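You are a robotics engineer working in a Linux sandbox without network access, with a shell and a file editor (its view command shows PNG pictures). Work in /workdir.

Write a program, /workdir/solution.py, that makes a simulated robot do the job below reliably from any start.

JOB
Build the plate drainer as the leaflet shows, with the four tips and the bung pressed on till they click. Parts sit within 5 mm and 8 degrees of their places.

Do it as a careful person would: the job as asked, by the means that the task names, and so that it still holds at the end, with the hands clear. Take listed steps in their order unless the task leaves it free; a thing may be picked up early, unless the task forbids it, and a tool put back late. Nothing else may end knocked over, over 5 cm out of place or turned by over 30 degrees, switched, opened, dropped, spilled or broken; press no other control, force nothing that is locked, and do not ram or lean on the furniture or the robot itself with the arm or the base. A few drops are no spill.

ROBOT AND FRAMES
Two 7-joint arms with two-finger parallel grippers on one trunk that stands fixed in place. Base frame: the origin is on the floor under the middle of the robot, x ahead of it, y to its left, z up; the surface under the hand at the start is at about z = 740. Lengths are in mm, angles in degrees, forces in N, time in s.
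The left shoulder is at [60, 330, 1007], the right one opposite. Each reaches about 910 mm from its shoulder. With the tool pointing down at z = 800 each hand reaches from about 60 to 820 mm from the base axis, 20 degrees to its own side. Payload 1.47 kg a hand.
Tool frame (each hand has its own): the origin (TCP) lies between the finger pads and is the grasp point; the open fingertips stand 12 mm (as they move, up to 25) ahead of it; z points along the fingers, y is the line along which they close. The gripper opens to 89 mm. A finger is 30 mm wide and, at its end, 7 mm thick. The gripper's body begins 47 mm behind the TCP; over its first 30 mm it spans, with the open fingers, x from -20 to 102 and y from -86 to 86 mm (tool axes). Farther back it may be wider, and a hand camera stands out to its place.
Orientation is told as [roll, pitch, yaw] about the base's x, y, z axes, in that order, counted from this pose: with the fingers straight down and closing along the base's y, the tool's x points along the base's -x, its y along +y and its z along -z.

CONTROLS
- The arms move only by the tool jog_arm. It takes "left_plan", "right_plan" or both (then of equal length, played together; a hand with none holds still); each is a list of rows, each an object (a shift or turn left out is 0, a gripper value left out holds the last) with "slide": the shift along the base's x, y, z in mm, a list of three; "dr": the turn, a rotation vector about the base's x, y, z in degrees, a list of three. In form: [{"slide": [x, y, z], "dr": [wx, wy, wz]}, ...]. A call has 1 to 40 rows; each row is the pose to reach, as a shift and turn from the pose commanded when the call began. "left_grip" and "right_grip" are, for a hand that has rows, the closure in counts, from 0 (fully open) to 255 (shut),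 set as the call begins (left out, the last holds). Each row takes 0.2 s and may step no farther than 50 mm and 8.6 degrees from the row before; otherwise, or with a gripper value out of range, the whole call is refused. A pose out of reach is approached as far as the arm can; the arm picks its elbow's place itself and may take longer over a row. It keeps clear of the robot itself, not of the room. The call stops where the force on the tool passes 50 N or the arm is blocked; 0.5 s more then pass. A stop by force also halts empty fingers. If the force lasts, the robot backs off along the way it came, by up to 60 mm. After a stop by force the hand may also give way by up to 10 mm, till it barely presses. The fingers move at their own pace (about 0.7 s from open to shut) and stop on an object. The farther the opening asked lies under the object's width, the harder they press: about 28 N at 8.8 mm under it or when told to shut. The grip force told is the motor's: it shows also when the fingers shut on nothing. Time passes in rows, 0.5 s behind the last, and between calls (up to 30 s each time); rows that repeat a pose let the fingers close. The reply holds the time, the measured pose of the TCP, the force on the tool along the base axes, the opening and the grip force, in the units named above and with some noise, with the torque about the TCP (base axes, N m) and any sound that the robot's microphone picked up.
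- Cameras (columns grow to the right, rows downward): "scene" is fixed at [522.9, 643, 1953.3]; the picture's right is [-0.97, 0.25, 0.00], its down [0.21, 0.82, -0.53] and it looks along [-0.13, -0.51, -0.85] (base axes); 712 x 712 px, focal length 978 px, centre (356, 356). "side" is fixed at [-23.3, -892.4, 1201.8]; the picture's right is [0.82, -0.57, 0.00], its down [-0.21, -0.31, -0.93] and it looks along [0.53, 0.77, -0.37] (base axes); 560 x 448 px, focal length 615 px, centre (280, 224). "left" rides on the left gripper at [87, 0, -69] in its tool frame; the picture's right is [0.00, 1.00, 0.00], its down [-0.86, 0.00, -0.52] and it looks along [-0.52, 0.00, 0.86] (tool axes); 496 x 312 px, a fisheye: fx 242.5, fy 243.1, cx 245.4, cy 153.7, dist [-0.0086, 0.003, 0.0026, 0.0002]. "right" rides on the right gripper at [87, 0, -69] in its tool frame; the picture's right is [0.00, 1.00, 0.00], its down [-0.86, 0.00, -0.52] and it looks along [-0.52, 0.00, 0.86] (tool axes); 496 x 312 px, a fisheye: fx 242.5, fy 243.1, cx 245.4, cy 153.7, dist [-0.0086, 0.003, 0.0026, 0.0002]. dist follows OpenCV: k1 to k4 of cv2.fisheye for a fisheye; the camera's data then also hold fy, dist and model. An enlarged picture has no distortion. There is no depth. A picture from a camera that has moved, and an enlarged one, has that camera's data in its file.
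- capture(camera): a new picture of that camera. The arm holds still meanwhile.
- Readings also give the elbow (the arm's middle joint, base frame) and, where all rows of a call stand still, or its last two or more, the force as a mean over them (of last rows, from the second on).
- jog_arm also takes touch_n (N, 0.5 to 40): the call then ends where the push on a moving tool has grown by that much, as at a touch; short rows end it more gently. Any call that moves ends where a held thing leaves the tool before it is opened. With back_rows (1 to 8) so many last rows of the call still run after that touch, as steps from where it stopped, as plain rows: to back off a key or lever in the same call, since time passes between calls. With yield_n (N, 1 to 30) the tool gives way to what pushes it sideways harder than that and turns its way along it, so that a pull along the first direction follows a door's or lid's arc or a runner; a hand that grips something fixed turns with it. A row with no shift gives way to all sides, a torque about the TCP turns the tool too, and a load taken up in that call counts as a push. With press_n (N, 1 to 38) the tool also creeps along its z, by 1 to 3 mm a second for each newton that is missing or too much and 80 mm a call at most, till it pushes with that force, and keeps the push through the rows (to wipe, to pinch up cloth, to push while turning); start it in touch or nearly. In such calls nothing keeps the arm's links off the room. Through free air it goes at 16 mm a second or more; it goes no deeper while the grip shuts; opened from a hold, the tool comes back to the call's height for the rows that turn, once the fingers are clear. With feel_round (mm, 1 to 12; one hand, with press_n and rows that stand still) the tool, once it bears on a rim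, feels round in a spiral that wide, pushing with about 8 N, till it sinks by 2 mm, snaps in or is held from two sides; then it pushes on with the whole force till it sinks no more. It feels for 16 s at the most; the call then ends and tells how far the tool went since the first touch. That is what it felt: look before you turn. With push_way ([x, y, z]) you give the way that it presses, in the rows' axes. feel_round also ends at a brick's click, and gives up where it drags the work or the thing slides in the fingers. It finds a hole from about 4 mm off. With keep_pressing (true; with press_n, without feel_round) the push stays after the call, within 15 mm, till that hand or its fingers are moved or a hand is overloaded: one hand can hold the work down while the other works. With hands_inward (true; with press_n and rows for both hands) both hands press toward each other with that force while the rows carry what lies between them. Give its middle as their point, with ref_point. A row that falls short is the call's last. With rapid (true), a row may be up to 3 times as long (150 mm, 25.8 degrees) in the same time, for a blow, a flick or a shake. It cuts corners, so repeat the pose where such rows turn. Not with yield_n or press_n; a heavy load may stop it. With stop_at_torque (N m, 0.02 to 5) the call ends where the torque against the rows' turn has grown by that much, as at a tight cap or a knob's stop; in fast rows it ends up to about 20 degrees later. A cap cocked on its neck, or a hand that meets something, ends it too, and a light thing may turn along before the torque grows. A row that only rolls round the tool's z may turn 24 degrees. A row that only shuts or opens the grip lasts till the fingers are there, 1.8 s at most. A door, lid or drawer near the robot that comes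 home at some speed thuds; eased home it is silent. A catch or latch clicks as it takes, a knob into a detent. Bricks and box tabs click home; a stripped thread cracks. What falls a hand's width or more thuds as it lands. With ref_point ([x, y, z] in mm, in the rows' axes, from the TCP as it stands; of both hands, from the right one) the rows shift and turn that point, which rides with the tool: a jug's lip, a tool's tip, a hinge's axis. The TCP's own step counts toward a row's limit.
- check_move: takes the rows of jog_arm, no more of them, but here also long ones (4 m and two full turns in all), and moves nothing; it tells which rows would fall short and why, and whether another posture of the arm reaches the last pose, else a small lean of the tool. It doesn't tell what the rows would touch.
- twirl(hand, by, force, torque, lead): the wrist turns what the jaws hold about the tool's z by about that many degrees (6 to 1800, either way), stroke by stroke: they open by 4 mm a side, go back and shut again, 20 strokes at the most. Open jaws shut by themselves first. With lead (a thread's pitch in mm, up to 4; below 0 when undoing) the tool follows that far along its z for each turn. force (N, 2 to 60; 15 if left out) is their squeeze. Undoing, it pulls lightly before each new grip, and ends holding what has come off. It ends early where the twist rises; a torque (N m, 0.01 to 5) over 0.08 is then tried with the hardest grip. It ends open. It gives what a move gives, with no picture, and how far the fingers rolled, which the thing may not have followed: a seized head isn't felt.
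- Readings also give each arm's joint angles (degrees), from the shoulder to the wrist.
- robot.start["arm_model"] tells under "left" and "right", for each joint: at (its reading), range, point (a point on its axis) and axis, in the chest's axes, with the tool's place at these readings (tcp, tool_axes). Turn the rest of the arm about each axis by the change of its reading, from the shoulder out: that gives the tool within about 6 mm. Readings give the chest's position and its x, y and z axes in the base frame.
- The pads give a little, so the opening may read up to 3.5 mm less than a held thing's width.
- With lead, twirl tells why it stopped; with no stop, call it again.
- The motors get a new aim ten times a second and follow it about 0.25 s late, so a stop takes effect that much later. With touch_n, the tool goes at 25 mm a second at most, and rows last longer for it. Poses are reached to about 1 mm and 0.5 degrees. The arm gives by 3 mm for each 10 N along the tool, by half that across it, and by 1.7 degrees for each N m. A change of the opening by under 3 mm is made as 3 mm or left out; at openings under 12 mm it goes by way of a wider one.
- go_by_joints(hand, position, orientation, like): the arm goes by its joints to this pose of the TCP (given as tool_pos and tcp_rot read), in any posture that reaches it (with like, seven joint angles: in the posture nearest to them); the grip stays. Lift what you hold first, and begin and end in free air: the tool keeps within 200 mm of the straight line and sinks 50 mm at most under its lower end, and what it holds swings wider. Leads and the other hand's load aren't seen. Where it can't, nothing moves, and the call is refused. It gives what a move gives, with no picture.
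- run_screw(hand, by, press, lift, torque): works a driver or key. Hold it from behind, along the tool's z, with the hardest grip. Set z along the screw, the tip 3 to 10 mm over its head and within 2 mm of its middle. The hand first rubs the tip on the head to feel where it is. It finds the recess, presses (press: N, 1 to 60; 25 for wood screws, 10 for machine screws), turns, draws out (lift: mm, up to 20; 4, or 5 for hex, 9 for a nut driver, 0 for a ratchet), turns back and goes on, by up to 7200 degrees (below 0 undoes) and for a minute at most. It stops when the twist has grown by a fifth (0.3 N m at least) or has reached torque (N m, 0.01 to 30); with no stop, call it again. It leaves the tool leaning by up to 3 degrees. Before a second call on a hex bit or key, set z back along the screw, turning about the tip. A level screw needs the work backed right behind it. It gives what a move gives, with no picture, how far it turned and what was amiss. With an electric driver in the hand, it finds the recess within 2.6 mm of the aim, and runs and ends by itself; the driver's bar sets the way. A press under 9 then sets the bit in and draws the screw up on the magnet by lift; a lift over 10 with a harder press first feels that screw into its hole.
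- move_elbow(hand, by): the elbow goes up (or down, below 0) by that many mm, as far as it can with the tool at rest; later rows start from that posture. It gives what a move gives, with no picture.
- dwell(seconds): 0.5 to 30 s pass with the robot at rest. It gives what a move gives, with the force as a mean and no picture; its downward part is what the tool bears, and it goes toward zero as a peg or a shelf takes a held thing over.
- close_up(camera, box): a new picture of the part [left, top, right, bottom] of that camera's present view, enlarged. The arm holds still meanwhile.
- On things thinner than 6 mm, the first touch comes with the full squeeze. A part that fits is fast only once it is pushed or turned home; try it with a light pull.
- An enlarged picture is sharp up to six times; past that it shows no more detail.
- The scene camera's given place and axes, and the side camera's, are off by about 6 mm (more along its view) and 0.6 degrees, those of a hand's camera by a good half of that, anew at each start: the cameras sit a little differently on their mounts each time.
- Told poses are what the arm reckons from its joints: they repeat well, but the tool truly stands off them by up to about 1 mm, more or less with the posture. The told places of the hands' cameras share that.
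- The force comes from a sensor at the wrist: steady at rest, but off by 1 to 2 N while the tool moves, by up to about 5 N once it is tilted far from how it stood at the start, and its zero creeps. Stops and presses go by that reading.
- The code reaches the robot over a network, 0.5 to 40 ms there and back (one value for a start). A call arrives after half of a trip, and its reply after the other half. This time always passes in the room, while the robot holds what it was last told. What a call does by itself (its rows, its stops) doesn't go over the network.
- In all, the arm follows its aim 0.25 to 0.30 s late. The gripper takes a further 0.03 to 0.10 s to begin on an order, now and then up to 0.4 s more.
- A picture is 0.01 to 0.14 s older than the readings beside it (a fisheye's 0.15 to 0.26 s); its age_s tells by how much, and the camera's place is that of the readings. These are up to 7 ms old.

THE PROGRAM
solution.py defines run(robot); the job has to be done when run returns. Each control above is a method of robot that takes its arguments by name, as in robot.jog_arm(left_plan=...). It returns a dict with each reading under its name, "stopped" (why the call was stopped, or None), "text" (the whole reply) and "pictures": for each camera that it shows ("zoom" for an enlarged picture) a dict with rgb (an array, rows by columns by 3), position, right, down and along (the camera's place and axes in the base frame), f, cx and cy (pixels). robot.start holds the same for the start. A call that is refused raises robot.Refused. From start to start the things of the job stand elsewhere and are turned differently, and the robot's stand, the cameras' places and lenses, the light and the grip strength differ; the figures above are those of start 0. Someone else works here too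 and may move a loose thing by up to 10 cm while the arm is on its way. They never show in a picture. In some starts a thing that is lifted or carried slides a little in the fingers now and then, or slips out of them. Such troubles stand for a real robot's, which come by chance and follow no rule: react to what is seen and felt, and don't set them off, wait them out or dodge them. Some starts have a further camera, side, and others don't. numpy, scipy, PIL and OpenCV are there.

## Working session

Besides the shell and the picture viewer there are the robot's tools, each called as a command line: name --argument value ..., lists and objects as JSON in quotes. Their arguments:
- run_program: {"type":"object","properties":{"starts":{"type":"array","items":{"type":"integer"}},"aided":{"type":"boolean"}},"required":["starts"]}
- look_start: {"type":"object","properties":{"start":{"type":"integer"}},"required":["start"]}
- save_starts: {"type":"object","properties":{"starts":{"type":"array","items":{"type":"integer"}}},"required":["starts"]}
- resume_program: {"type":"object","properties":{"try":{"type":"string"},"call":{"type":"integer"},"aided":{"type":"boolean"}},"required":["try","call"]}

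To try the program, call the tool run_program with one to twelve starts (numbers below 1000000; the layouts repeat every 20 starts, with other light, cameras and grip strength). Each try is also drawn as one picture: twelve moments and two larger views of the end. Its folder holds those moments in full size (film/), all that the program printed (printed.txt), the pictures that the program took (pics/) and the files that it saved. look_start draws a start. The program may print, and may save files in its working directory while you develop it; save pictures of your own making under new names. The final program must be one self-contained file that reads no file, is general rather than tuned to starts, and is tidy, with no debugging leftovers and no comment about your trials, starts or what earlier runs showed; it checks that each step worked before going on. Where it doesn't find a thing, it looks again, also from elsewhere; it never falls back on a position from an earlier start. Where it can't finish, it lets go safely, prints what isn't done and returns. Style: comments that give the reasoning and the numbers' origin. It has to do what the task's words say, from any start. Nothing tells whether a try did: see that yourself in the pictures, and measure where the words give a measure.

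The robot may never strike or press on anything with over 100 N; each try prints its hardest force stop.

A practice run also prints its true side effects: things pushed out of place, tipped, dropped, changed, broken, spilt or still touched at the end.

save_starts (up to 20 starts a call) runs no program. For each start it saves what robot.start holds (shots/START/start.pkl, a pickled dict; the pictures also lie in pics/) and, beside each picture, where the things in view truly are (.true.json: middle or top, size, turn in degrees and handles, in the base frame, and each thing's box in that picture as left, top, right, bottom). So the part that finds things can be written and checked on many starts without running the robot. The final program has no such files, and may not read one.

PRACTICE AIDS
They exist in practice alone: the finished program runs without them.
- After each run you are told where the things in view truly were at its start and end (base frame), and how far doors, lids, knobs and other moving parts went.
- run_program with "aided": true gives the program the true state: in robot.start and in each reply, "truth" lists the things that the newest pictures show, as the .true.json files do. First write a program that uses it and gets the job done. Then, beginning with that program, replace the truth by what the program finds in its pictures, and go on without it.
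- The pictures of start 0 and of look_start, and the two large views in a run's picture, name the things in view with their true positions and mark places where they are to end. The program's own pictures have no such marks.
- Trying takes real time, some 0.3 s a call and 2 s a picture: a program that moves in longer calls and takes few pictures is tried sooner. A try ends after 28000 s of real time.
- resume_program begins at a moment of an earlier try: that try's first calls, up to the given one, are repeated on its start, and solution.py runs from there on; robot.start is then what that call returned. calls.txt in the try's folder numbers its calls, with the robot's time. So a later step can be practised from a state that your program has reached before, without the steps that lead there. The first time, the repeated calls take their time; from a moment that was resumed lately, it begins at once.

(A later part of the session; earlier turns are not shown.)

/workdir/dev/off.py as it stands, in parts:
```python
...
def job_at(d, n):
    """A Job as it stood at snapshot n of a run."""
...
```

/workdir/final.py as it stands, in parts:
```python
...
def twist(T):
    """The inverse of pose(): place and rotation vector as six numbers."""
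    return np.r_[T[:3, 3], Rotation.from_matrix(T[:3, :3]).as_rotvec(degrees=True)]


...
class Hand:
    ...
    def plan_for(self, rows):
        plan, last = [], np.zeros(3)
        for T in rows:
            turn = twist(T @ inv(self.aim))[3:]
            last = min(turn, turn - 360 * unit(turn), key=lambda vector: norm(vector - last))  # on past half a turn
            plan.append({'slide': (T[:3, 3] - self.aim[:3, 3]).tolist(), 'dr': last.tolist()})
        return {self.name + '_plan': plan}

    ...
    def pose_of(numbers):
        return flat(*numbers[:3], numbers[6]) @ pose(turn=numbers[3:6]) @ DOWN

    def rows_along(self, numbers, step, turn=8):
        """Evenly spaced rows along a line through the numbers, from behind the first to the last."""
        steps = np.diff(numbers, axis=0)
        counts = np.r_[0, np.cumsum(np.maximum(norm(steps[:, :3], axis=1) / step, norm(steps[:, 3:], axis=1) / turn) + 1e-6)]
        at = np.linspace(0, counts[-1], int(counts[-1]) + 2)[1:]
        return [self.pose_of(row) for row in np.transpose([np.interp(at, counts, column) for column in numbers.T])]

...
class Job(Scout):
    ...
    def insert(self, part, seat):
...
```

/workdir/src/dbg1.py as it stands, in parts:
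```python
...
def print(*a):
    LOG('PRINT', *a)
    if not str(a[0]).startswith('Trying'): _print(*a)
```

run_program --starts '[75,85,87,88,92,93]'

```text
start 75: the program ran to its end; ended at 1925 s after 1260 calls; force stops 0; side effects: none; picture: runs/037_start75/film.png
truly, at the start (base frame, mm): drip base middle [432.0, 69.0, 754.0], turned -98.0 degrees; hoop rail middle [223.0, 95.0, 751.0], turned -90.0 degrees; hoop rail middle [269.0, -21.0, 751.0], turned -87.0 degrees; plate hoop middle [350.0, 321.0, 798.0], turned -1.0 degrees; plate hoop middle [384.0, 320.0, 798.0], turned -1.0 degrees; plate hoop middle [418.0, 319.0, 798.0], turned -1.0 degrees; plate hoop middle [452.0, 318.0, 798.0], turned -1.0 degrees; plate hoop middle [486.0, 318.0, 798.0], turned -1.0 degrees; plate hoop middle [520.0, 317.0, 798.0], turned -1.0 degrees; glass prong middle [376.0, -143.0, 801.0], turned -95.0 degrees; glass prong middle [420.0, -147.0, 801.0], turned -95.0 degrees; glass prong middle [463.0, -151.0, 801.0], turned -95.0 degrees; glass prong middle [507.0, -156.0, 801.0], turned -95.0 degrees; cutlery holder middle [532.0, -297.0, 784.0], turned -38.0 degrees; cutlery divider middle [303.0, -260.0, 795.0], turned -86.0 degrees; cutlery divider middle [339.0, -257.0, 795.0], turned -86.0 degrees
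truly, at the end (base frame, mm): drip base middle [432.0, 69.0, 754.0], turned -97.0 degrees; hoop rail middle [438.0, 107.0, 758.0], turned -97.0 degrees; hoop rail middle [355.0, 118.0, 758.0], turned -97.0 degrees; plate hoop middle [406.0, 185.0, 801.0], turned -97.0 degrees; plate hoop middle [402.0, 157.0, 801.0], turned 82.0 degrees; plate hoop middle [399.0, 127.0, 801.0], turned 83.0 degrees; plate hoop middle [395.0, 98.0, 801.0], turned 83.0 degrees; plate hoop middle [391.0, 68.0, 801.0], turned 83.0 degrees; plate hoop middle [387.0, 38.0, 801.0], turned 83.0 degrees; glass prong middle [516.0, 191.0, 804.0], turned -82.0 degrees; glass prong middle [508.0, 128.0, 804.0], turned -68.0 degrees; glass prong middle [500.0, 65.0, 804.0], turned -98.0 degrees; glass prong middle [491.0, 1.0, 804.0], turned -82.0 degrees; cutlery holder middle [532.0, -297.0, 784.0], turned -38.0 degrees; cutlery divider middle [303.0, -260.0, 795.0], turned -86.0 degrees; cutlery divider middle [339.0, -257.0, 795.0], turned -86.0 degrees
Stopped: no hand can get at the tip. Not put in: 2 x tip, 1 x holder, 2 x divider

start 85: the program ran to its end; ended at 1817 s after 1214 calls; force stops 0; side effects: none; picture: runs/037_start85/film.png
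truly, at the start (base frame, mm): drip base middle [610.0, -20.0, 754.0], turned -79.0 degrees; hoop rail middle [436.0, 87.0, 751.0], turned -89.0 degrees; hoop rail middle [393.0, -202.0, 751.0], turned -76.0 degrees; plate hoop middle [508.0, 230.0, 798.0], turned 0.0 degrees; plate hoop middle [542.0, 230.0, 798.0], turned 0.0 degrees; plate hoop middle [576.0, 230.0, 798.0], turned 0.0 degrees; plate hoop middle [610.0, 230.0, 798.0], turned 0.0 degrees; plate hoop middle [644.0, 230.0, 798.0], turned 0.0 degrees; plate hoop middle [678.0, 230.0, 798.0], turned 0.0 degrees; glass prong middle [528.0, -244.0, 801.0], turned -86.0 degrees; glass prong middle [572.0, -241.0, 801.0], turned -86.0 degrees; glass prong middle [616.0, -238.0, 801.0], turned -86.0 degrees; glass prong middle [660.0, -235.0, 801.0], turned -86.0 degrees; cutlery holder middle [659.0, -352.0, 784.0], turned 177.0 degrees; cutlery divider middle [488.0, -351.0, 795.0], turned -70.0 degrees; cutlery divider middle [522.0, -339.0, 795.0], turned -70.0 degrees
truly, at the end (base frame, mm): drip base middle [610.0, -20.0, 754.0], turned -79.0 degrees; hoop rail middle [523.0, 2.0, 758.0], turned -79.0 degrees; hoop rail middle [605.0, 18.0, 758.0], turned -79.0 degrees; plate hoop middle [578.0, -64.0, 801.0], turned 101.0 degrees; plate hoop middle [573.0, -32.0, 801.0], turned 101.0 degrees; plate hoop middle [567.0, -5.0, 801.0], turned 101.0 degrees; plate hoop middle [561.0, 25.0, 801.0], turned 101.0 degrees; plate hoop middle [555.0, 56.0, 801.0], turned 101.0 degrees; plate hoop middle [550.0, 82.0, 801.0], turned 101.0 degrees; glass prong middle [652.0, 123.0, 804.0], turned -22.0 degrees; glass prong middle [676.0, -3.0, 804.0], turned -19.0 degrees; glass prong middle [688.0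, -66.0, 804.0], turned -19.0 degrees; glass prong middle [664.0, 60.0, 804.0], turned -48.0 degrees; cutlery holder middle [598.0, -141.0, 791.0], turned 101.0 degrees; cutlery divider middle [583.0, -144.0, 802.0], turned 101.0 degrees; cutlery divider middle [613.0, -139.0, 802.0], turned 101.0 degrees
The plate drainer is built.

start 87: the program ran to its end; ended at 948 s after 665 calls; force stops 0; side effects: none; picture: runs/037_start87/film.png
truly, at the start (base frame, mm): drip base middle [446.0, 122.0, 754.0], turned -94.0 degrees; hoop rail middle [288.0, 229.0, 751.0], turned -83.0 degrees; hoop rail middle [272.0, -11.0, 751.0], turned -99.0 degrees; plate hoop middle [389.0, 394.0, 798.0], turned 2.0 degrees; plate hoop middle [423.0, 396.0, 798.0], turned 2.0 degrees; plate hoop middle [457.0, 397.0, 798.0], turned 2.0 degrees; plate hoop middle [491.0, 398.0, 798.0], turned 2.0 degrees; plate hoop middle [525.0, 400.0, 798.0], turned 2.0 degrees; plate hoop middle [559.0, 401.0, 798.0], turned 2.0 degrees; glass prong middle [402.0, -95.0, 801.0], turned -92.0 degrees; glass prong middle [446.0, -97.0, 801.0], turned -92.0 degrees; glass prong middle [490.0, -99.0, 801.0], turned -92.0 degrees; glass prong middle [534.0, -101.0, 801.0], turned -92.0 degrees; cutlery holder middle [540.0, -192.0, 784.0], turned -113.0 degrees; cutlery divider middle [313.0, -193.0, 795.0], turned -71.0 degrees; cutlery divider middle [347.0, -181.0, 795.0], turned -71.0 degrees
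truly, at the end (base frame, mm): drip base middle [446.0, 122.0, 754.0], turned -94.0 degrees; hoop rail middle [451.0, 160.0, 758.0], turned -94.0 degrees; hoop rail middle [367.0, 166.0, 758.0], turned -94.0 degrees; plate hoop middle [414.0, 238.0, 801.0], turned -94.0 degrees; plate hoop middle [411.0, 206.0, 801.0], turned -94.0 degrees; plate hoop middle [410.0, 178.0, 801.0], turned -94.0 degrees; plate hoop middle [408.0, 150.0, 801.0], turned -94.0 degrees; plate hoop middle [406.0, 118.0, 801.0], turned -94.0 degrees; plate hoop middle [403.0, 88.0, 801.0], turned -94.0 degrees; glass prong middle [522.0, 249.0, 804.0], turned -64.0 degrees; glass prong middle [518.0, 186.0, 804.0], turned -64.0 degrees; glass prong middle [514.0, 122.0, 804.0], turned -51.0 degrees; glass prong middle [510.0, 58.0, 804.0], turned -78.0 degrees; cutlery holder middle [540.0, -192.0, 784.0], turned -113.0 degrees; cutlery divider middle [313.0, -193.0, 795.0], turned -71.0 degrees; cutlery divider middle [347.0, -181.0, 795.0], turned -71.0 degrees
Stopped: no hand can get at the tip. Not put in: 2 x tip, 1 x holder, 2 x divider

start 88: the program ran to its end; ended at 1774 s after 1204 calls; force stops 0; side effects: none; picture: runs/037_start88/film.png
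truly, at the start (base frame, mm): drip base middle [440.0, 105.0, 754.0], turned -92.0 degrees; hoop rail middle [241.0, 185.0, 751.0], turned -89.0 degrees; hoop rail middle [264.0, -53.0, 751.0], turned 98.0 degrees; plate hoop middle [332.0, 362.0, 798.0], turned -5.0 degrees; plate hoop middle [366.0, 359.0, 798.0], turned -5.0 degrees; plate hoop middle [400.0, 356.0, 798.0], turned -5.0 degrees; plate hoop middle [434.0, 353.0, 798.0], turned -5.0 degrees; plate hoop middle [468.0, 350.0, 798.0], turned -5.0 degrees; plate hoop middle [501.0, 348.0, 798.0], turned -5.0 degrees; glass prong middle [341.0, -100.0, 801.0], turned -95.0 degrees; glass prong middle [385.0, -104.0, 801.0], turned -95.0 degrees; glass prong middle [429.0, -107.0, 801.0], turned -95.0 degrees; glass prong middle [473.0, -111.0, 801.0], turned -95.0 degrees; cutlery holder middle [517.0, -188.0, 784.0], turned 85.0 degrees; cutlery divider middle [367.0, -209.0, 795.0], turned -77.0 degrees; cutlery divider middle [402.0, -201.0, 795.0], turned -77.0 degrees
truly, at the end (base frame, mm): drip base middle [440.0, 105.0, 754.0], turned -92.0 degrees; hoop rail middle [359.0, 146.0, 758.0], turned -92.0 degrees; hoop rail middle [443.0, 143.0, 758.0], turned 88.0 degrees; plate hoop middle [404.0, 220.0, 801.0], turned -92.0 degrees; plate hoop middle [402.0, 192.0, 801.0], turned -92.0 degrees; plate hoop middle [402.0, 160.0, 801.0], turned -92.0 degrees; plate hoop middle [401.0, 130.0, 801.0], turned -92.0 degrees; plate hoop middle [400.0, 99.0, 801.0], turned -92.0 degrees; plate hoop middle [399.0, 69.0, 801.0], turned -92.0 degrees; glass prong middle [506.0, 43.0, 804.0], turned -77.0 degrees; glass prong middle [508.0, 107.0, 804.0], turned -91.0 degrees; glass prong middle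 [511.0, 171.0, 804.0], turned -77.0 degrees; glass prong middle [513.0, 235.0, 804.0], turned -77.0 degrees; cutlery holder middle [400.0, -9.0, 791.0], turned 88.0 degrees; cutlery divider middle [385.0, -8.0, 802.0], turned -92.0 degrees; cutlery divider middle [414.0, -10.0, 802.0], turned -92.0 degrees
The plate drainer is built.

start 92: the program ran to its end; ended at 2184 s after 1422 calls; force stops 0; side effects: none; picture: runs/037_start92/film.png
truly, at the start (base frame, mm): drip base middle [593.0, -40.0, 754.0], turned -90.0 degrees; hoop rail middle [433.0, 83.0, 751.0], turned -96.0 degrees; hoop rail middle [412.0, -255.0, 751.0], turned -91.0 degrees; plate hoop middle [555.0, 289.0, 798.0], turned -10.0 degrees; plate hoop middle [588.0, 283.0, 798.0], turned -10.0 degrees; plate hoop middle [622.0, 277.0, 798.0], turned -10.0 degrees; plate hoop middle [655.0, 271.0, 798.0], turned -10.0 degrees; plate hoop middle [689.0, 265.0, 798.0], turned -10.0 degrees; plate hoop middle [722.0, 260.0, 798.0], turned -10.0 degrees; glass prong middle [512.0, -245.0, 801.0], turned -90.0 degrees; glass prong middle [556.0, -245.0, 801.0], turned -90.0 degrees; glass prong middle [600.0, -245.0, 801.0], turned -90.0 degrees; glass prong middle [644.0, -245.0, 801.0], turned -90.0 degrees; cutlery holder middle [673.0, -353.0, 784.0], turned 142.0 degrees; cutlery divider middle [545.0, -333.0, 795.0], turned -63.0 degrees; cutlery divider middle [577.0, -316.0, 795.0], turned -63.0 degrees
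truly, at the end (base frame, mm): drip base middle [593.0, -40.0, 754.0], turned -90.0 degrees; hoop rail middle [595.0, -2.0, 758.0], turned -90.0 degrees; hoop rail middle [511.0, -2.0, 758.0], turned -90.0 degrees; plate hoop middle [554.0, -76.0, 801.0], turned -90.0 degrees; plate hoop middle [554.0, -46.0, 801.0], turned -90.0 degrees; plate hoop middle [554.0, -18.0, 801.0], turned -90.0 degrees; plate hoop middle [554.0, 11.0, 801.0], turned -90.0 degrees; plate hoop middle [554.0, 44.0, 801.0], turned -90.0 degrees; plate hoop middle [553.0, 74.0, 801.0], turned -90.0 degrees; glass prong middle [661.0, 92.0, 804.0], turned -88.0 degrees; glass prong middle [661.0, -36.0, 804.0], turned -11.0 degrees; glass prong middle [661.0, -100.0, 804.0], turned -76.0 degrees; glass prong middle [661.0, 28.0, 804.0], turned -45.0 degrees; cutlery holder middle [558.0, -156.0, 791.0], turned 90.0 degrees; cutlery divider middle [543.0, -157.0, 802.0], turned 90.0 degrees; cutlery divider middle [573.0, -157.0, 802.0], turned 90.0 degrees
The plate drainer is built.

start 93: the program ran to its end; ended at 2053 s after 1359 calls; force stops 0; side effects: none; picture: runs/037_start93/film.png
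truly, at the start (base frame, mm): drip base middle [558.0, 5.0, 754.0], turned -93.0 degrees; hoop rail middle [377.0, 149.0, 751.0], turned -95.0 degrees; hoop rail middle [362.0, -117.0, 751.0], turned -74.0 degrees; plate hoop middle [458.0, 280.0, 798.0], turned 0.0 degrees; plate hoop middle [492.0, 280.0, 798.0], turned 0.0 degrees; plate hoop middle [526.0, 280.0, 798.0], turned 0.0 degrees; plate hoop middle [560.0, 280.0, 798.0], turned 0.0 degrees; plate hoop middle [594.0, 280.0, 798.0], turned 0.0 degrees; plate hoop middle [628.0, 280.0, 798.0], turned 0.0 degrees; glass prong middle [479.0, -203.0, 801.0], turned -89.0 degrees; glass prong middle [523.0, -202.0, 801.0], turned -89.0 degrees; glass prong middle [567.0, -202.0, 801.0], turned -89.0 degrees; glass prong middle [611.0, -201.0, 801.0], turned -89.0 degrees; cutlery holder middle [756.0, -268.0, 784.0], turned 29.0 degrees; cutlery divider middle [576.0, -280.0, 795.0], turned -105.0 degrees; cutlery divider middle [611.0, -289.0, 795.0], turned -105.0 degrees
truly, at the end (base frame, mm): drip base middle [558.0, 5.0, 754.0], turned -93.0 degrees; hoop rail middle [478.0, 46.0, 758.0], turned -93.0 degrees; hoop rail middle [562.0, 43.0, 758.0], turned -93.0 degrees; plate hoop middle [517.0, -29.0, 801.0], turned 88.0 degrees; plate hoop middle [518.0, 1.0, 801.0], turned 88.0 degrees; plate hoop middle [520.0, 29.0, 801.0], turned 88.0 degrees; plate hoop middle [521.0, 57.0, 801.0], turned 88.0 degrees; plate hoop middle [522.0, 89.0, 801.0], turned 88.0 degrees; plate hoop middle [523.0, 119.0, 801.0], turned 88.0 degrees; glass prong middle [632.0, 133.0, 804.0], turned -107.0 degrees; glass prong middle [629.0, 69.0, 804.0], turned -34.0 degrees; glass prong middle [626.0, 6.0, 804.0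], turned -2.0 degrees; glass prong middle [623.0, -58.0, 804.0], turned -78.0 degrees; cutlery holder middle [517.0, -110.0, 791.0], turned 87.0 degrees; cutlery divider middle [502.0, -109.0, 802.0], turned -93.0 degrees; cutlery divider middle [532.0, -110.0, 802.0], turned -93.0 degrees
The plate drainer is built.
```

```bash
cd /workdir; for s in 75 85 87 88 92 93; do echo "--- $s"; grep -h "DROPPED\|FOUND\|SHOVE\|SETDOWN\|take_out\|TROUBLE\|PRINT S\|thud" runs/037_start$s/log.txt | grep -v "test drop" | sed 's/.*\(heard: thud\).*/   thud/' | cut -c1-130; done
```

```text
--- 75
!! TROUBLE in insert the right hand did not arrive (stopped in row 5 (right hand): the held thing left the tool; the commanded pos
   FOUND rail [270.0, -20.0, 751.0] tilt 1 standing
   DROPPED tip 0 from 50
   FOUND tip [506.0, 163.0, 756.0] tilt 1 fallen
   plan left cost 11.8 lean 1 at [506.0, 163.0, 746.0] w 0 world lean 0 SHOVE [-25.   0.   0.] 3.8s
   FOUND tip [506.0, 162.0, 756.0] tilt 1 fallen
   plan right cost 17.0 lean 1 at [506.0, 162.0, 746.0] w 0 world lean 0 SHOVE [-25.   2.   0.] 4.0s
   FOUND tip [506.0, 162.0, 756.0] tilt 1 fallen
   plan right cost 13.4 lean 6 at [506.0, 162.0, 746.0] w 16.8 world lean 8 SETDOWN 8.4s
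== take_out prong t=700
   FOUND tip [569.0, -81.0, 749.0] tilt 1 standing
   DROPPED tip 1 from 50
   FOUND tip [503.0, 159.0, 756.0] tilt 0 fallen
   plan left cost 21.8 lean 7 at [503.0, 159.0, 746.0] w 16.8 world lean 8 SETDOWN 5.9s
== take_out prong t=915
!! TROUBLE in pick the tip is not where it was
   FOUND tip [503.0, 159.0, 756.0] tilt 2 fallen
   plan right cost 18.9 lean 9 at [503.0, 159.0, 747.0] w 16.8 world lean 8 SETDOWN 5.5s
== take_out prong t=1015
!! TROUBLE in pick the fingers met something on their way to the tip
   FOUND tip [503.0, 160.0, 756.0] tilt 1 fallen
   plan right cost 18.5 lean 9 at [503.0, 160.0, 746.0] w 16.8 world lean 8 SETDOWN 5.2s
== take_out prong t=1134
!! TROUBLE in pick the tip is not where it was
   FOUND tip [504.0, 159.0, 756.0] tilt 0 fallen
   plan left cost 19.8 lean 7 at [504.0, 159.0, 746.0] w 16.8 world lean 8 SETDOWN 4.9s
== take_out prong t=1215
!! TROUBLE in pick the fingers met something on their way to the tip
   FOUND tip [503.0, 159.0, 756.0] tilt 1 fallen
   plan right cost 29.8 lean 8 at [503.0, 159.0, 746.0] w 16.8 world lean 8 SETDOWN 5.2s
== take_out prong t=1313
!! TROUBLE in pick the fingers met something on their way to the tip
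   FOUND tip [503.0, 160.0, 756.0] tilt 1 fallen
   plan right cost 28.7 lean 7 at [503.0, 160.0, 746.0] w 16.8 world lean 8 SETDOWN 6.0s
== take_out prong t=1415
   FOUND tip [569.0, -60.0, 749.0] tilt 1 standing
   DROPPED tip 2 from 60
   FOUND tip [516.0, 108.0, 755.0] tilt 93 fallen
   plan left cost 15.3 lean 87 at [507.0, 104.0, 756.0] w 0 world lean 7 SHOVE [-14.  -6.   0.] 4.6s
   FOUND tip [517.0, 108.0, 755.0] tilt 90 fallen
   plan right cost 25.8 lean 84 at [508.0, 105.0, 755.0] w 0 world lean 7 SHOVE [-10. -11.   0.] 4.0s
   FOUND tip [518.0, 109.0, 755.0] tilt 91 fallen
   plan left cost 36.4 lean 81 at [509.0, 105.0, 755.0] w 0 world lean 25 SHOVE [-13.  -7.   0.] 3.6s
   FOUND tip [517.0, 108.0, 755.0] tilt 93 fallen
   plan right cost 44.5 lean 88 at [508.0, 105.0, 756.0] w 0 world lean 7 SHOVE [-14.  -6.   0.] 4.0s
   FOUND tip [517.0, 109.0, 755.0] tilt 92 fallen
!! TROUBLE in plan no hand can get at the tip
!! TROUBLE in plan no hand can get at the tip
!! TROUBLE in plan no hand can get at the tip
!! TROUBLE in plan no hand can get at the tip
!! TROUBLE in plan no hand can get at the tip
!! TROUBLE in plan no hand can get at the tip
!! TROUBLE in plan no hand can get at the tip
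PRINT Stopped: no hand can get at the tip. Not put in: 2 x tip, 1 x holder, 2 x divider
--- 85
!! TROUBLE in pick the tip is not where it was
   FOUND tip [459.0, 372.0, 749.0] tilt 1 standing
   DROPPED tip 0 from 50
   FOUND tip [656.0, 90.0, 757.0] tilt 1 fallen
   plan left cost 20.6 lean 1 at [656.0, 90.0, 747.0] w 0 world lean 0 SHOVE [-40.  -5.   0.] 4.1s
   FOUND tip [657.0, 90.0, 756.0] tilt 2 fallen
   plan left cost 26.4 lean 2 at [656.0, 90.0, 747.0] w 0 world lean 0 SHOVE [-39. -10.   0.] 3.5s
   FOUND tip [657.0, 90.0, 756.0] tilt 1 fallen
   plan left cost 16.6 lean 16 at [657.0, 90.0, 746.0] w 16.8 world lean 15 SETDOWN 6.9s
== take_out prong t=750
   FOUND tip [431.0, -81.0, 749.0] tilt 0 standing
   DROPPED tip 1 from 80
   FOUND tip [650.0, 88.0, 756.0] tilt 1 fallen
   plan left cost 22.9 lean 7 at [650.0, 88.0, 746.0] w 16.8 world lean 8 SETDOWN 5.1s
== take_out prong t=988
!! TROUBLE in pick the tip is not where it was
   FOUND tip [650.0, 89.0, 756.0] tilt 1 fallen
   plan left cost 24.6 lean 7 at [650.0, 89.0, 746.0] w 16.8 world lean 8 SETDOWN 3.7s
== take_out prong t=1092
   FOUND tip [429.0, -100.0, 749.0] tilt 1 standing
   DROPPED tip 2 from 50
   FOUND tip [683.0, -37.0, 757.0] tilt 0 fallen
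   plan right cost 17.1 lean 0 at [683.0, -37.0, 747.0] w 16.8 world lean 0 SETDOWN 4.9s
== take_out prong t=1308
   FOUND tip [430.0, -20.0, 749.0] tilt 1 standing
   DROPPED tip 3 from 60
   FOUND tip [671.0, -25.0, 756.0] tilt 1 fallen
   plan right cost 32.8 lean 8 at [671.0, -25.0, 746.0] w 16.8 world lean 8 SETDOWN 2.7s
== take_out prong t=1528
   FOUND tip [429.0, -21.0, 749.0] tilt 0 standing
--- 87
   FOUND tip [227.0, 124.0, 749.0] tilt 178 fallen
!! TROUBLE in hand_over jog_arm was refused: row 12 steps farther than a row can; nothing moved
   FOUND tip [574.0, -32.0, 749.0] tilt 1 standing
!! TROUBLE in pick the fingers did not shut on the tip
   FOUND tip [609.0, -84.0, 749.0] tilt 2 standing
   DROPPED tip 2 from 60
   FOUND tip [515.0, 156.0, 756.0] tilt 1 fallen
   plan left cost 32.3 lean 22 at [515.0, 156.0, 746.0] w 21.0 world lean 21 SETDOWN 3.8s
== take_out prong t=806
!! TROUBLE in pick the fingers did not shut on the tip
   FOUND tip [513.0, 156.0, 756.0] tilt 1 fallen
!! TROUBLE in plan no hand can get at the tip
!! TROUBLE in plan no hand can get at the tip
!! TROUBLE in plan no hand can get at the tip
!! TROUBLE in plan no hand can get at the tip
!! TROUBLE in plan no hand can get at the tip
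!! TROUBLE in plan no hand can get at the tip
!! TROUBLE in plan no hand can get at the tip
PRINT Stopped: no hand can get at the tip. Not put in: 2 x tip, 1 x holder, 2 x divider
--- 88
   DROPPED tip 0 from 50
   FOUND tip [504.0, 205.0, 756.0] tilt 1 fallen
   plan left cost 11.7 lean 1 at [504.0, 205.0, 746.0] w 0 world lean 0 SHOVE [-25.  -1.   0.] 3.7s
   FOUND tip [505.0, 205.0, 756.0] tilt 1 fallen
   plan left cost 20.4 lean 1 at [505.0, 205.0, 746.0] w 0 world lean 0 SHOVE [-25.  -2.   0.] 3.3s
   FOUND tip [504.0, 205.0, 756.0] tilt 1 fallen
   plan right cost 15.1 lean 7 at [504.0, 205.0, 746.0] w 16.8 world lean 8 SETDOWN 7.8s
== take_out prong t=621
!! TROUBLE in pick the fingers met something on their way to the tip
   FOUND tip [504.0, 204.0, 756.0] tilt 1 fallen
   plan left cost 16.4 lean 7 at [504.0, 204.0, 746.0] w 16.8 world lean 8 SETDOWN 6.9s
== take_out prong t=729
!! TROUBLE in pick the fingers met something on their way to the tip
   FOUND tip [504.0, 205.0, 756.0] tilt 1 fallen
   plan left cost 16.9 lean 1 at [504.0, 204.0, 746.0] w 16.8 world lean 0 SETDOWN 6.5s
== take_out prong t=826
!! TROUBLE in pick the left hand did not arrive (stopped in row 2 (left hand): the force on the tool changed by as much as was ask
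   plan left cost 20.1 lean 1 at [504.0, 205.0, 746.0] w 16.8 world lean 0 SETDOWN 7.1s
== take_out prong t=880
   FOUND tip [591.0, -19.0, 749.0] tilt 0 standing
   DROPPED tip 1 from 60
   FOUND tip [507.0, 142.0, 756.0] tilt 0 fallen
   plan right cost 13.9 lean 7 at [507.0, 142.0, 746.0] w 16.8 world lean 8 SETDOWN 6.7s
== take_out prong t=1083
   FOUND tip [589.0, -22.0, 749.0] tilt 2 standing
   DROPPED tip 2 from 60
   FOUND tip [502.0, 140.0, 756.0] tilt 1 fallen
   plan right cost 18.5 lean 7 at [502.0, 141.0, 746.0] w 16.8 world lean 8 SETDOWN 4.0s
== take_out prong t=1287
   FOUND tip [589.0, -22.0, 749.0] tilt 0 standing
   DROPPED tip 3 from 50
   FOUND tip [496.0, 77.0, 756.0] tilt 2 fallen
   plan right cost 13.1 lean 14 at [496.0, 78.0, 746.0] w 16.8 world lean 15 SETDOWN 5.9s
== take_out prong t=1504
   FOUND tip [590.0, -19.0, 749.0] tilt 1 standing
--- 92
   DROPPED tip 0 from 50
   FOUND tip [655.0, 61.0, 756.0] tilt 2 fallen
   plan left cost 18.4 lean 2 at [655.0, 62.0, 746.0] w 0 world lean 0 SHOVE [-25.  -1.   0.] 3.8s
   FOUND tip [654.0, 60.0, 756.0] tilt 1 fallen
   plan left cost 26.8 lean 1 at [654.0, 60.0, 746.0] w 0 world lean 0 SHOVE [-25.  -0.   0.] 3.4s
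   FOUND tip [655.0, 61.0, 756.0] tilt 1 fallen
   plan left cost 17.4 lean 16 at [655.0, 61.0, 746.0] w 16.8 world lean 15 SETDOWN 8.8s
== take_out prong t=726
   FOUND tip [431.0, 40.0, 749.0] tilt 0 standing
   DROPPED tip 1 from 50
   FOUND tip [655.0, -3.0, 756.0] tilt 2 fallen
   plan left cost 17.4 lean 2 at [655.0, -2.0, 746.0] w 16.8 world lean 1 SETDOWN 6.3s
== take_out prong t=953
!! TROUBLE in set_down the left hand did not arrive (stopped in row 21 (left hand): the held thing left the tool; the commanded po
   FOUND tip [474.0, -86.0, 748.0] tilt 93 fallen
   plan left cost 20.7 lean 90 at [477.0, -77.0, 749.0] w 18.5 world lean 3 SETDOWN 8.9s
   FOUND tip [443.0, 162.0, 748.0] tilt 93 fallen
   DROPPED tip 2 from 50
   FOUND tip [651.0, -65.0, 756.0] tilt 1 fallen
   plan right cost 18.3 lean 1 at [651.0, -65.0, 746.0] w 0 world lean 0 SHOVE [-25.  -3.   0.] 2.5s
   FOUND tip [638.0, -66.0, 756.0] tilt 3 fallen
   plan right cost 19.5 lean 7 at [638.0, -67.0, 747.0] w 0 world lean 7 SHOVE [  -6. -100.   -0.] 4.3s
   FOUND tip [638.0, -74.0, 756.0] tilt 1 fallen
   plan right cost 24.3 lean 7 at [638.0, -74.0, 746.0] w 0 world lean 7 SHOVE [  -4. -100.   -0.] 4.4s
   FOUND tip [640.0, -77.0, 756.0] tilt 1 fallen
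   plan right cost 33.0 lean 7 at [640.0, -77.0, 746.0] w 0 world lean 7 SHOVE [ 2. 40.  0.] 3.4s
   FOUND tip [642.0, -64.0, 756.0] tilt 1 fallen
   plan right cost 42.6 lean 1 at [642.0, -64.0, 746.0] w 0 world lean 0 SHOVE [-25.  -3.   0.] 2.9s
   FOUND tip [634.0, -66.0, 756.0] tilt 2 fallen
   plan right cost 19.9 lean 1 at [634.0, -66.0, 747.0] w 16.8 world lean 2 SETDOWN 2.0s
!! TROUBLE in pick the right hand did not arrive (out of reach)
   plan left cost 25.7 lean 1 at [634.0, -65.0, 746.0] w 16.8 world lean 2 SETDOWN 2.4s
!! TROUBLE in pick the right hand did not arrive (it met something)
   plan left cost 25.7 lean 1 at [634.0, -65.0, 746.0] w 16.8 world lean 2 SETDOWN 2.6s
!! TROUBLE in pick the left hand did not arrive (stopped in row 3 (left hand): the force on the tool changed by as much as was ask
   plan left cost 21.4 lean 6 at [635.0, -65.0, 746.0] w 0 world lean 7 SHOVE [ -8. -70.  -0.] 4.7s
   FOUND tip [635.0, -76.0, 756.0] tilt 2 fallen
   plan right cost 29.4 lean 1 at [635.0, -77.0, 747.0] w 16.8 world lean 2 SETDOWN 2.5s
!! TROUBLE in pick the right hand did not arrive (out of reach)
   plan right cost 40.5 lean 1 at [634.0, -76.0, 747.0] w 16.8 world lean 2 SETDOWN 2.1s
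!! TROUBLE in pick the right hand did not arrive (it met something)
   plan right cost 54.0 lean 1 at [634.0, -76.0, 747.0] w 16.8 world lean 2 SETDOWN 2.3s
   FOUND tip [431.0, 100.0, 749.0] tilt 1 standing
   DROPPED tip 2 from 50
   FOUND tip [653.0, -5.0, 756.0] tilt 1 fallen
   plan right cost 22.4 lean 7 at [653.0, -5.0, 746.0] w 16.8 world lean 8 SETDOWN 3.4s
== take_out prong t=1822
   FOUND tip [451.0, 180.0, 749.0] tilt 1 standing
!! TROUBLE in insert the right hand did not arrive (stopped in row 5 (right hand): the held thing left the tool; the commanded pos
   FOUND divider [545.0, -332.0, 794.0] tilt 0 fallen
--- 93
   DROPPED tip 0 from 50
   FOUND tip [627.0, 104.0, 756.0] tilt 3 fallen
   plan left cost 14.0 lean 3 at [628.0, 105.0, 747.0] w 0 world lean 0 SHOVE [-25.  -1.   0.] 3.4s
   FOUND tip [615.0, 104.0, 756.0] tilt 1 fallen
   plan left cost 20.0 lean 1 at [615.0, 104.0, 747.0] w 0 world lean 0 SHOVE [-25.  -1.   0.] 2.8s
   FOUND tip [615.0, 104.0, 756.0] tilt 2 fallen
   plan left cost 28.6 lean 2 at [615.0, 104.0, 746.0] w 0 world lean 0 SHOVE [-25.   1.   0.] 2.8s
   FOUND tip [601.0, 105.0, 756.0] tilt 0 fallen
   plan left cost 12.4 lean 0 at [601.0, 105.0, 746.0] w 0 world lean 0 SHOVE [ -5. -70.  -0.] 3.4s
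   FOUND tip [601.0, 104.0, 756.0] tilt 1 fallen
   plan left cost 19.9 lean 1 at [602.0, 104.0, 746.0] w 16.8 world lean 0 SETDOWN 2.4s
   FOUND tip [390.0, -60.0, 749.0] tilt 1 standing
   DROPPED tip 1 from 50
   FOUND tip [632.0, 104.0, 756.0] tilt 2 fallen
   plan left cost 16.6 lean 8 at [632.0, 104.0, 747.0] w 16.8 world lean 8 SETDOWN 5.1s
== take_out prong t=920
!! TROUBLE in pick the tip is not where it was
   FOUND tip [632.0, 104.0, 756.0] tilt 1 fallen
   plan right cost 16.8 lean 7 at [632.0, 104.0, 746.0] w 16.8 world lean 8 SETDOWN 5.4s
== take_out prong t=1024
!! TROUBLE in pick the tip is not where it was
   FOUND tip [632.0, 103.0, 756.0] tilt 1 fallen
   plan right cost 28.4 lean 15 at [632.0, 103.0, 746.0] w 16.8 world lean 15 SETDOWN 5.3s
== take_out prong t=1114
!! TROUBLE in pick the tip is not where it was
   FOUND tip [632.0, 103.0, 756.0] tilt 2 fallen
   plan right cost 40.7 lean 9 at [632.0, 103.0, 747.0] w 16.8 world lean 8 SETDOWN 4.6s
== take_out prong t=1196
   FOUND tip [390.0, 78.0, 749.0] tilt 1 standing
   DROPPED tip 2 from 70
   FOUND tip [617.0, -22.0, 756.0] tilt 1 fallen
   plan right cost 12.5 lean 1 at [617.0, -22.0, 746.0] w 0 world lean 0 SHOVE [-25.  -0.   0.] 3.3s
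   FOUND tip [605.0, -25.0, 756.0] tilt 0 fallen
   plan right cost 21.1 lean 0 at [605.0, -25.0, 746.0] w 16.8 world lean 0 SETDOWN 2.7s
!! TROUBLE in pick the right hand did not arrive (stopped in row 2 (right hand): the force on the tool changed by as much as was a
   plan left cost 20.9 lean 0 at [605.0, -25.0, 746.0] w 16.8 world lean 0 SETDOWN 2.8s
!! TROUBLE in pick the left hand did not arrive (stopped in row 2 (left hand): the force on the tool changed by as much as was ask
   plan right cost 13.4 lean 8 at [606.0, -23.0, 746.0] w 16.8 world lean 8 SETDOWN 8.5s
== take_out prong t=1518
   FOUND tip [391.0, 81.0, 749.0] tilt 0 standing
   DROPPED tip 3 from 50
   FOUND tip [618.0, -24.0, 756.0] tilt 1 fallen
   plan right cost 19.8 lean 6 at [618.0, -24.0, 746.0] w 16.8 world lean 8 SETDOWN 4.0s
== take_out prong t=1731
!! TROUBLE in pick the right hand did not arrive (stopped in row 2 (right hand): the force on the tool changed by as much as was a
   plan right cost 19.0 lean 29 at [619.0, -24.0, 746.0] w 16.8 world lean 30 SETDOWN 3.8s
== take_out prong t=1808
   FOUND tip [391.0, 60.0, 749.0] tilt 0 standing
```

```bash
cd /workdir; grep -n -B14 -A6 "steps farther" runs/037_start87/log.txt | head -40 | cut -c1-230; echo; grep -n -B7 "right hand did not arrive (out of reach)\|it met something" runs/037_start92/log.txt | grep -v PRINT | cut -c1-230 | head -40; cat src/dbg0.py
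```

```text
665-== pick tip t=564
666-   r t599.3 n21 [321.6, -471.3, 1024.3] hd-22 ln0 miss [-0.6, -0.9, 0.2, 0.1, -0.0, -0.2] F [-0.1, 0.4, 0.2] op 88.1 J[-28, -36, 0, 139, 0, 76, -6] P[344, 0, 76, 6]  
667-   r t600.2 n2 [330.0, -499.9, 1030.3] hd-30 ln0 miss [-0.1, -0.1, -0.3, 0.1, 0.1, -0.1] F [0.0, 0.4, 0.0] op 88.1 J[-30, -31, -1, 135, 0, 76, -1] P[362, 0, 75, 2]  
668-   l t603.8 n15 [227.4, 126.3, 913.2] hd-76 ln30 miss [1.0, 0.7, -0.2, 0.1, -0.1, 0.2] F [0.5, 0.0, 1.1] op 28.9 J[29, -12, 26, 137, -3, 82, -20] P[352, 7, 82, -16]  
669-   look v120 left pick tip
670-     fit tip [120] sup 0.89 n 87 [0.0, -1.3, 0.7, -0.0, 0.1, -0.0]
671-   l t608.8 n5 [228.2, 126.6, 808.9] hd-76 ln30 miss [-0.2, -0.5, 0.3, -0.0, 0.0, 0.1] F [0.5, -0.3, 1.2] op 28.9 J[29, 1, 27, 144, -8, 64, -13] P[320, 8, 63, -13] {'touch_n': 6} 
672-   look v121 left pick tip
673-     fit tip [121] sup 0.89 n 88 [-0.1, 0.0, -0.0, -0.1, 0.1, -0.0]
674-   l t610.4 n3 [228.2, 126.4, 789.2] hd-76 ln30 miss [-0.2, -0.3, 0.0, 0.0, 0.1, 0.1] F [0.8, 0.0, 1.0] op 28.9 J[29, 5, 26, 144, -10, 60, -11] P[318, 8, 59, -13] {'touch_n': 6} 
675-   l t612.2 n6 [226.9, 126.2, 771.0] hd-76 ln30 miss [-0.1, 0.2, 0.4, 0.0, 0.1, 0.1] F [0.4, -0.3, 0.9] op 28.9 J[29, 8, 26, 145, -13, 57, -9] P[316, 8, 56, -12] {'touch_n': 3} 
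676-   l t613.3 n2 [226.8, 126.1, 771.0] hd-76 ln30 miss [0.0, 0.2, 0.2, 0.0, 0.1, 0.0] F [0.3, 0.1, 1.1] op 17.0 J[29, 8, 26, 145, -13, 57, -9] P[316, 8, 56, -12]  
677-   l t614.9 n5 [226.9, 126.3, 782.8] hd-76 ln30 miss [-0.0, -0.0, 0.3, 0.0, 0.0, 0.0] F [0.7, -0.1, 0.6] op 16.6 J[29, 6, 26, 145, -11, 59, -10] P[317, 8, 58, -13]  
678-== hand_over tip t=615
679:!! TROUBLE in hand_over jog_arm was refused: row 12 steps farther than a row can; nothing moved
680:PRINT Trying again: jog_arm was refused: row 12 steps farther than a row can; nothing moved.
681-== set_down tip t=615
682-   l t620.9 n21 [539.3, -40.4, 814.3] hd-20 ln10 miss [-0.2, 0.2, -0.6, -0.1, -0.1, -0.2] F [0.9, 0.1, 0.1] op 16.6 J[29, 30, 10, 104, -11, 36, 26] P[491, 3, 35, 21]  
683-   l t623.8 n12 [570.3, -31.8, 789.0] hd30 ln45 miss [0.0, 0.4, -0.2, -0.1, -0.1, 0.1] F [0.5, -0.4, 1.0] op 16.6 J[75, 46, -35, 100, -34, 36, 108] P[516, 62, 50, 122]  
684-   l t626.3 n10 [570.9, -31.8, 768.6] hd30 ln45 miss [2.9, 0.7, -2.3, -0.1, -0.1, 0.1] F [0.6, -0.5, 1.3] op 16.6 J[75, 49, -35, 99, -33, 34, 109] P[519, 63, 49, 124] {'touch_n': 3} ['stopped in row 10 (left hand): the force o
685-   l t627.5 n2 [571.0, -31.8, 768.6] hd30 ln45 miss [0.1, 0.0, 0.1, -0.0, 0.0, -0.0] F [0.3, -0.5, 1.1] op 28.1 J[75, 49, -35, 99, -33, 34, 109] P[519, 63, 49, 124]  
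686-   l t629.0 n5 [571.0, -31.8, 798.3] hd30 ln45 miss [-0.2, 0.0, 0.2, 0.1, -0.0, -0.0] F [0.5, -0.7, 1.1] op 28.1 J[75, 45, -35, 100, -34, 36, 107] P[516, 61, 51, 121]  

1361-   look v262 right pick tip
1362-     fit tip [262] sup 0.88 n 90 [0.7, -0.1, -0.3, 0.3, -0.1, -0.0]
1363-   r t1606.9 n4 [628.0, -63.9, 820.1] hd-0 ln2 miss [-0.5, -0.2, 0.0, 0.1, 0.0, 0.2] F [-0.1, -0.2, 1.1] op 27.8 J[7, 42, 24, 83, -21, 58, 37] P[557, 2, 55, -27] {'touch_n': 6} 
1364-   look v263 right pick tip
1365-     fit tip [263] sup 0.89 n 90 [-0.3, 0.6, 0.1, 0.2, -0.1, -0.0]
1366-   r t1608.5 n3 [630.0, -62.7, 804.3] hd0 ln2 miss [1.9, -0.9, -4.1, 0.4, 0.7, -0.3] F [-0.5, -0.3, 6.6] op 27.8 J[7, 43, 24, 85, -21, 55, 37] P[554, 2, 52, -26] {'touch_n': 6} 
1367-   r t1609.5 n2 [629.7, -62.6, 804.2] hd-0 ln1 miss [1.6, -1.0, -4.1, 0.4, 0.5, 0.2] F [-0.5, -0.1, 10.4] op 27.8 J[7, 43, 23, 84, -21, 55, 38] P[554, 1, 52, -26]  
1368:!! TROUBLE in pick the right hand did not arrive (out of reach)
1370-== plan tip t=1610
1371-   snap 42
1372-   plan left cost 25.7 lean 1 at [634.0, -65.0, 746.0] w 16.8 world lean 2 SETDOWN 2.4s
1373-== pick tip t=1610
1374-   r t1613.5 n5 [626.5, -65.1, 901.4] hd-0 ln2 miss [-3.3, 2.3, 7.8, -0.7, -1.1, -0.0] F [-0.1, -0.3, 1.0] op 27.8 J[7, 37, 25, 78, -17, 69, 35] P[572, 1, 67, -26]  
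1375:!! TROUBLE in pick the right hand did not arrive (it met something)
--
1436-   look v274 right pick tip
1437-     fit tip [274] sup 0.88 n 90 [-0.1, -0.1, 0.1, 0.3, -0.2, -0.0]
1438-   r t1703.4 n4 [628.3, -75.0, 819.9] hd-0 ln2 miss [-0.0, 0.1, 0.5, 0.0, -0.1, -0.0] F [-0.2, -0.2, 1.3] op 27.8 J[21, 39, 3, 86, -4, 55, 27] P[553, 2, 55, -25] {'touch_n': 6} 
1439-   look v275 right pick tip
1440-     fit tip [275] sup 0.88 n 90 [-0.3, 0.1, 0.1, 0.2, -0.1, -0.0]
1441-   r t1705.1 n3 [629.7, -74.4, 804.7] hd-0 ln1 miss [1.8, -0.5, -4.3, 0.4, 0.5, 0.0] F [-0.8, 0.0, 6.8] op 27.8 J[21, 40, 3, 87, -4, 52, 27] P[549, 1, 52, -25] {'touch_n': 6} 
1442-   r t1706.0 n2 [629.4, -73.4, 804.2] hd-0 ln2 miss [1.5, -1.5, -3.8, 0.5, 0.8, 0.0] F [-0.7, 0.1, 10.6] op 27.8 J[21, 39, 3, 87, -4, 51, 27] P[547, 1, 51, -25]  
1443:!! TROUBLE in pick the right hand did not arrive (out of reach)
1445-== plan tip t=1706
1446-   snap 47
1447-   plan right cost 40.5 lean 1 at [634.0, -76.0, 747.0] w 16.8 world lean 2 SETDOWN 2.1s
1448-== pick tip t=1706
1449-   r t1709.7 n5 [626.4, -75.6, 901.9] hd-0 ln2 miss [-3.1, 2.1, 7.4, -0.9, -1.0, -0.0] F [-0.3, 0.3, 1.2] op 27.8 J[21, 33, 4, 81, -4, 66, 27] P[566, 2, 65, -25]  
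1450:!! TROUBLE in pick the right hand did not arrive (it met something)


# ================= development only
import pickle, time
VIEWS = []
def DUMP(name, x):
    with open(name + '.pks', 'ab') as f: pickle.dump(x, f)
def LOG(*a):
    with open('log.txt', 'a') as f: __import__('builtins').print(*a, file=f)
_look, _play = Hand.look, Hand.play
def look(self, points=None):
    v = _look(self, points); v.n = len(VIEWS)
    VIEWS.append(dict(hand=self.name, tool=v.tool, opening=self.opening, mount=self.mount, t=self.state['t'], tag=TAG[0],
                      pic=dict(f=v.focal[0], fy=v.focal[1], cx=v.centre[0] + .5, cy=v.centre[1] + .5, dist=v.dist)))
    cv2.imwrite('v%03d.png' % v.n, v.rgb[:, :, ::-1]); DUMP('views', VIEWS[-1])
    LOG('   look v%03d' % v.n, self.name, TAG[0])
    return v
def play(self, rows, opening=None, **o):
    r = _play(self, rows, opening, **o); s = self.state; h = self.name
    extra = [l[:90] for l in s['text'].split('\n') if l and not l.startswith(('left_', 'right_', 'chest', 't:', 'left joints', 'right joints'))]
    miss = inv(rows[-1]) @ self.pose
    LOG('   %s t%.1f n%d' % (h[0], s['t'], len(rows)), s[h + '_tool_pos'], 'hd%.0f ln%.0f' % (yaw_of(self.pose @ DOWN), tilt_of(self.pose @ DOWN)), 'miss', np.round(twist(miss), 1).tolist(),
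        'F', s[h + '_ft_force'], 'op', s[h + '_opening'], 'J%s P%s' % (np.int32(self.joints).tolist(), np.int32(self.posture(self.pose)).tolist()), o or '', extra or '')
    return r
_call = Hand.call
def call(self, control, **a):
    r = _call(self, control, **a)
    if control == 'check_move' and 'fall short' in r['text'] or control == 'go_by_joints': LOG('   CALL', control, self.state[self.name + '_joint angles'], r['text'][:500].replace('\n', ' | '))
    return r
Hand.call = call
TAG = ['']
Hand.look, Hand.play = look, play
```

```bash
cd /workdir; grep -l "steps farther" runs/*/log.txt; grep -n "snap\|plan " runs/037_start87/log.txt | sed -n '/^6[0-9][0-9]:/p' | cut -c1-150; cat > tmp/m6.py <<'EOF'
import sys; sys.path.insert(0, "/workdir"); from dev.off import *
# largest true step of ordinary rows, by geodesic and by difference of rotation vectors
j,S=job_at('runs/037_start87',0); h=j.hands[0]; rng=np.random.default_rng(0); G=[];D=[]
for k in range(400):
    a=np.r_[0,0,0,0,rng.choice([0,15,30]),0,rng.uniform(-90,90)]; b=np.r_[0,0,0,0,rng.choice([0,15,30]),0,rng.uniform(-90,90)]
    if k%2: b[3:5]=rng.normal(size=2); b[3:5]*=rng.uniform(30,80)/norm(b[3:5])
    rows=[h.pose_of(a)]+h.rows_along(np.array([a,b]),45)[:21]; h.aim=rows[0]
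    G.append(max(norm(twist(inv(p)@q)[3:]) for p,q in zip(rows,rows[1:])))
    D.append(norm(np.diff([r['dr'] for r in h.plan_for(rows)['left_plan']],axis=0),axis=1).max())
G=np.array(G);D=np.array(D)
for s in (0,1): print((G[s::2]>8.6).mean(),(D[s::2]>8.6).mean(),G[s::2].max(),D[s::2].max())
EOF
python3 tmp/m6.py
```

```text
runs/019_start7/log.txt
runs/020_start11/log.txt
runs/021_start1/log.txt
runs/021_start11/log.txt
runs/021_start13/log.txt
runs/037_start87/log.txt
609:   l t508.2 n8 [533.6, 247.3, 881.2] hd-4 ln15 miss [3.8, 0.7, 7.9, -0.0, 0.3, -0.0] F [0.2, 0.7, 13.7] op 16.6 J[5, 18, 4, 105, 0, 70, 5] P[487, 
617:== plan tip t=514
618:   snap 14
619:   plan right cost 4.1 lean 12 at [238.0, 178.0, 740.0] w 16.8 world lean 12  0.3s
635:   snap 15
662:== plan tip t=564
663:   snap 16
664:   plan left cost 20.8 lean 150 at [228.0, 124.0, 759.0] w 16.8 world lean 30 HANDOVER 22.5s
689:   snap 17
0.0 0.0 7.9740373895587675 8.038841195849567
0.02 0.095 8.839384377749788 9.605737476135488
```

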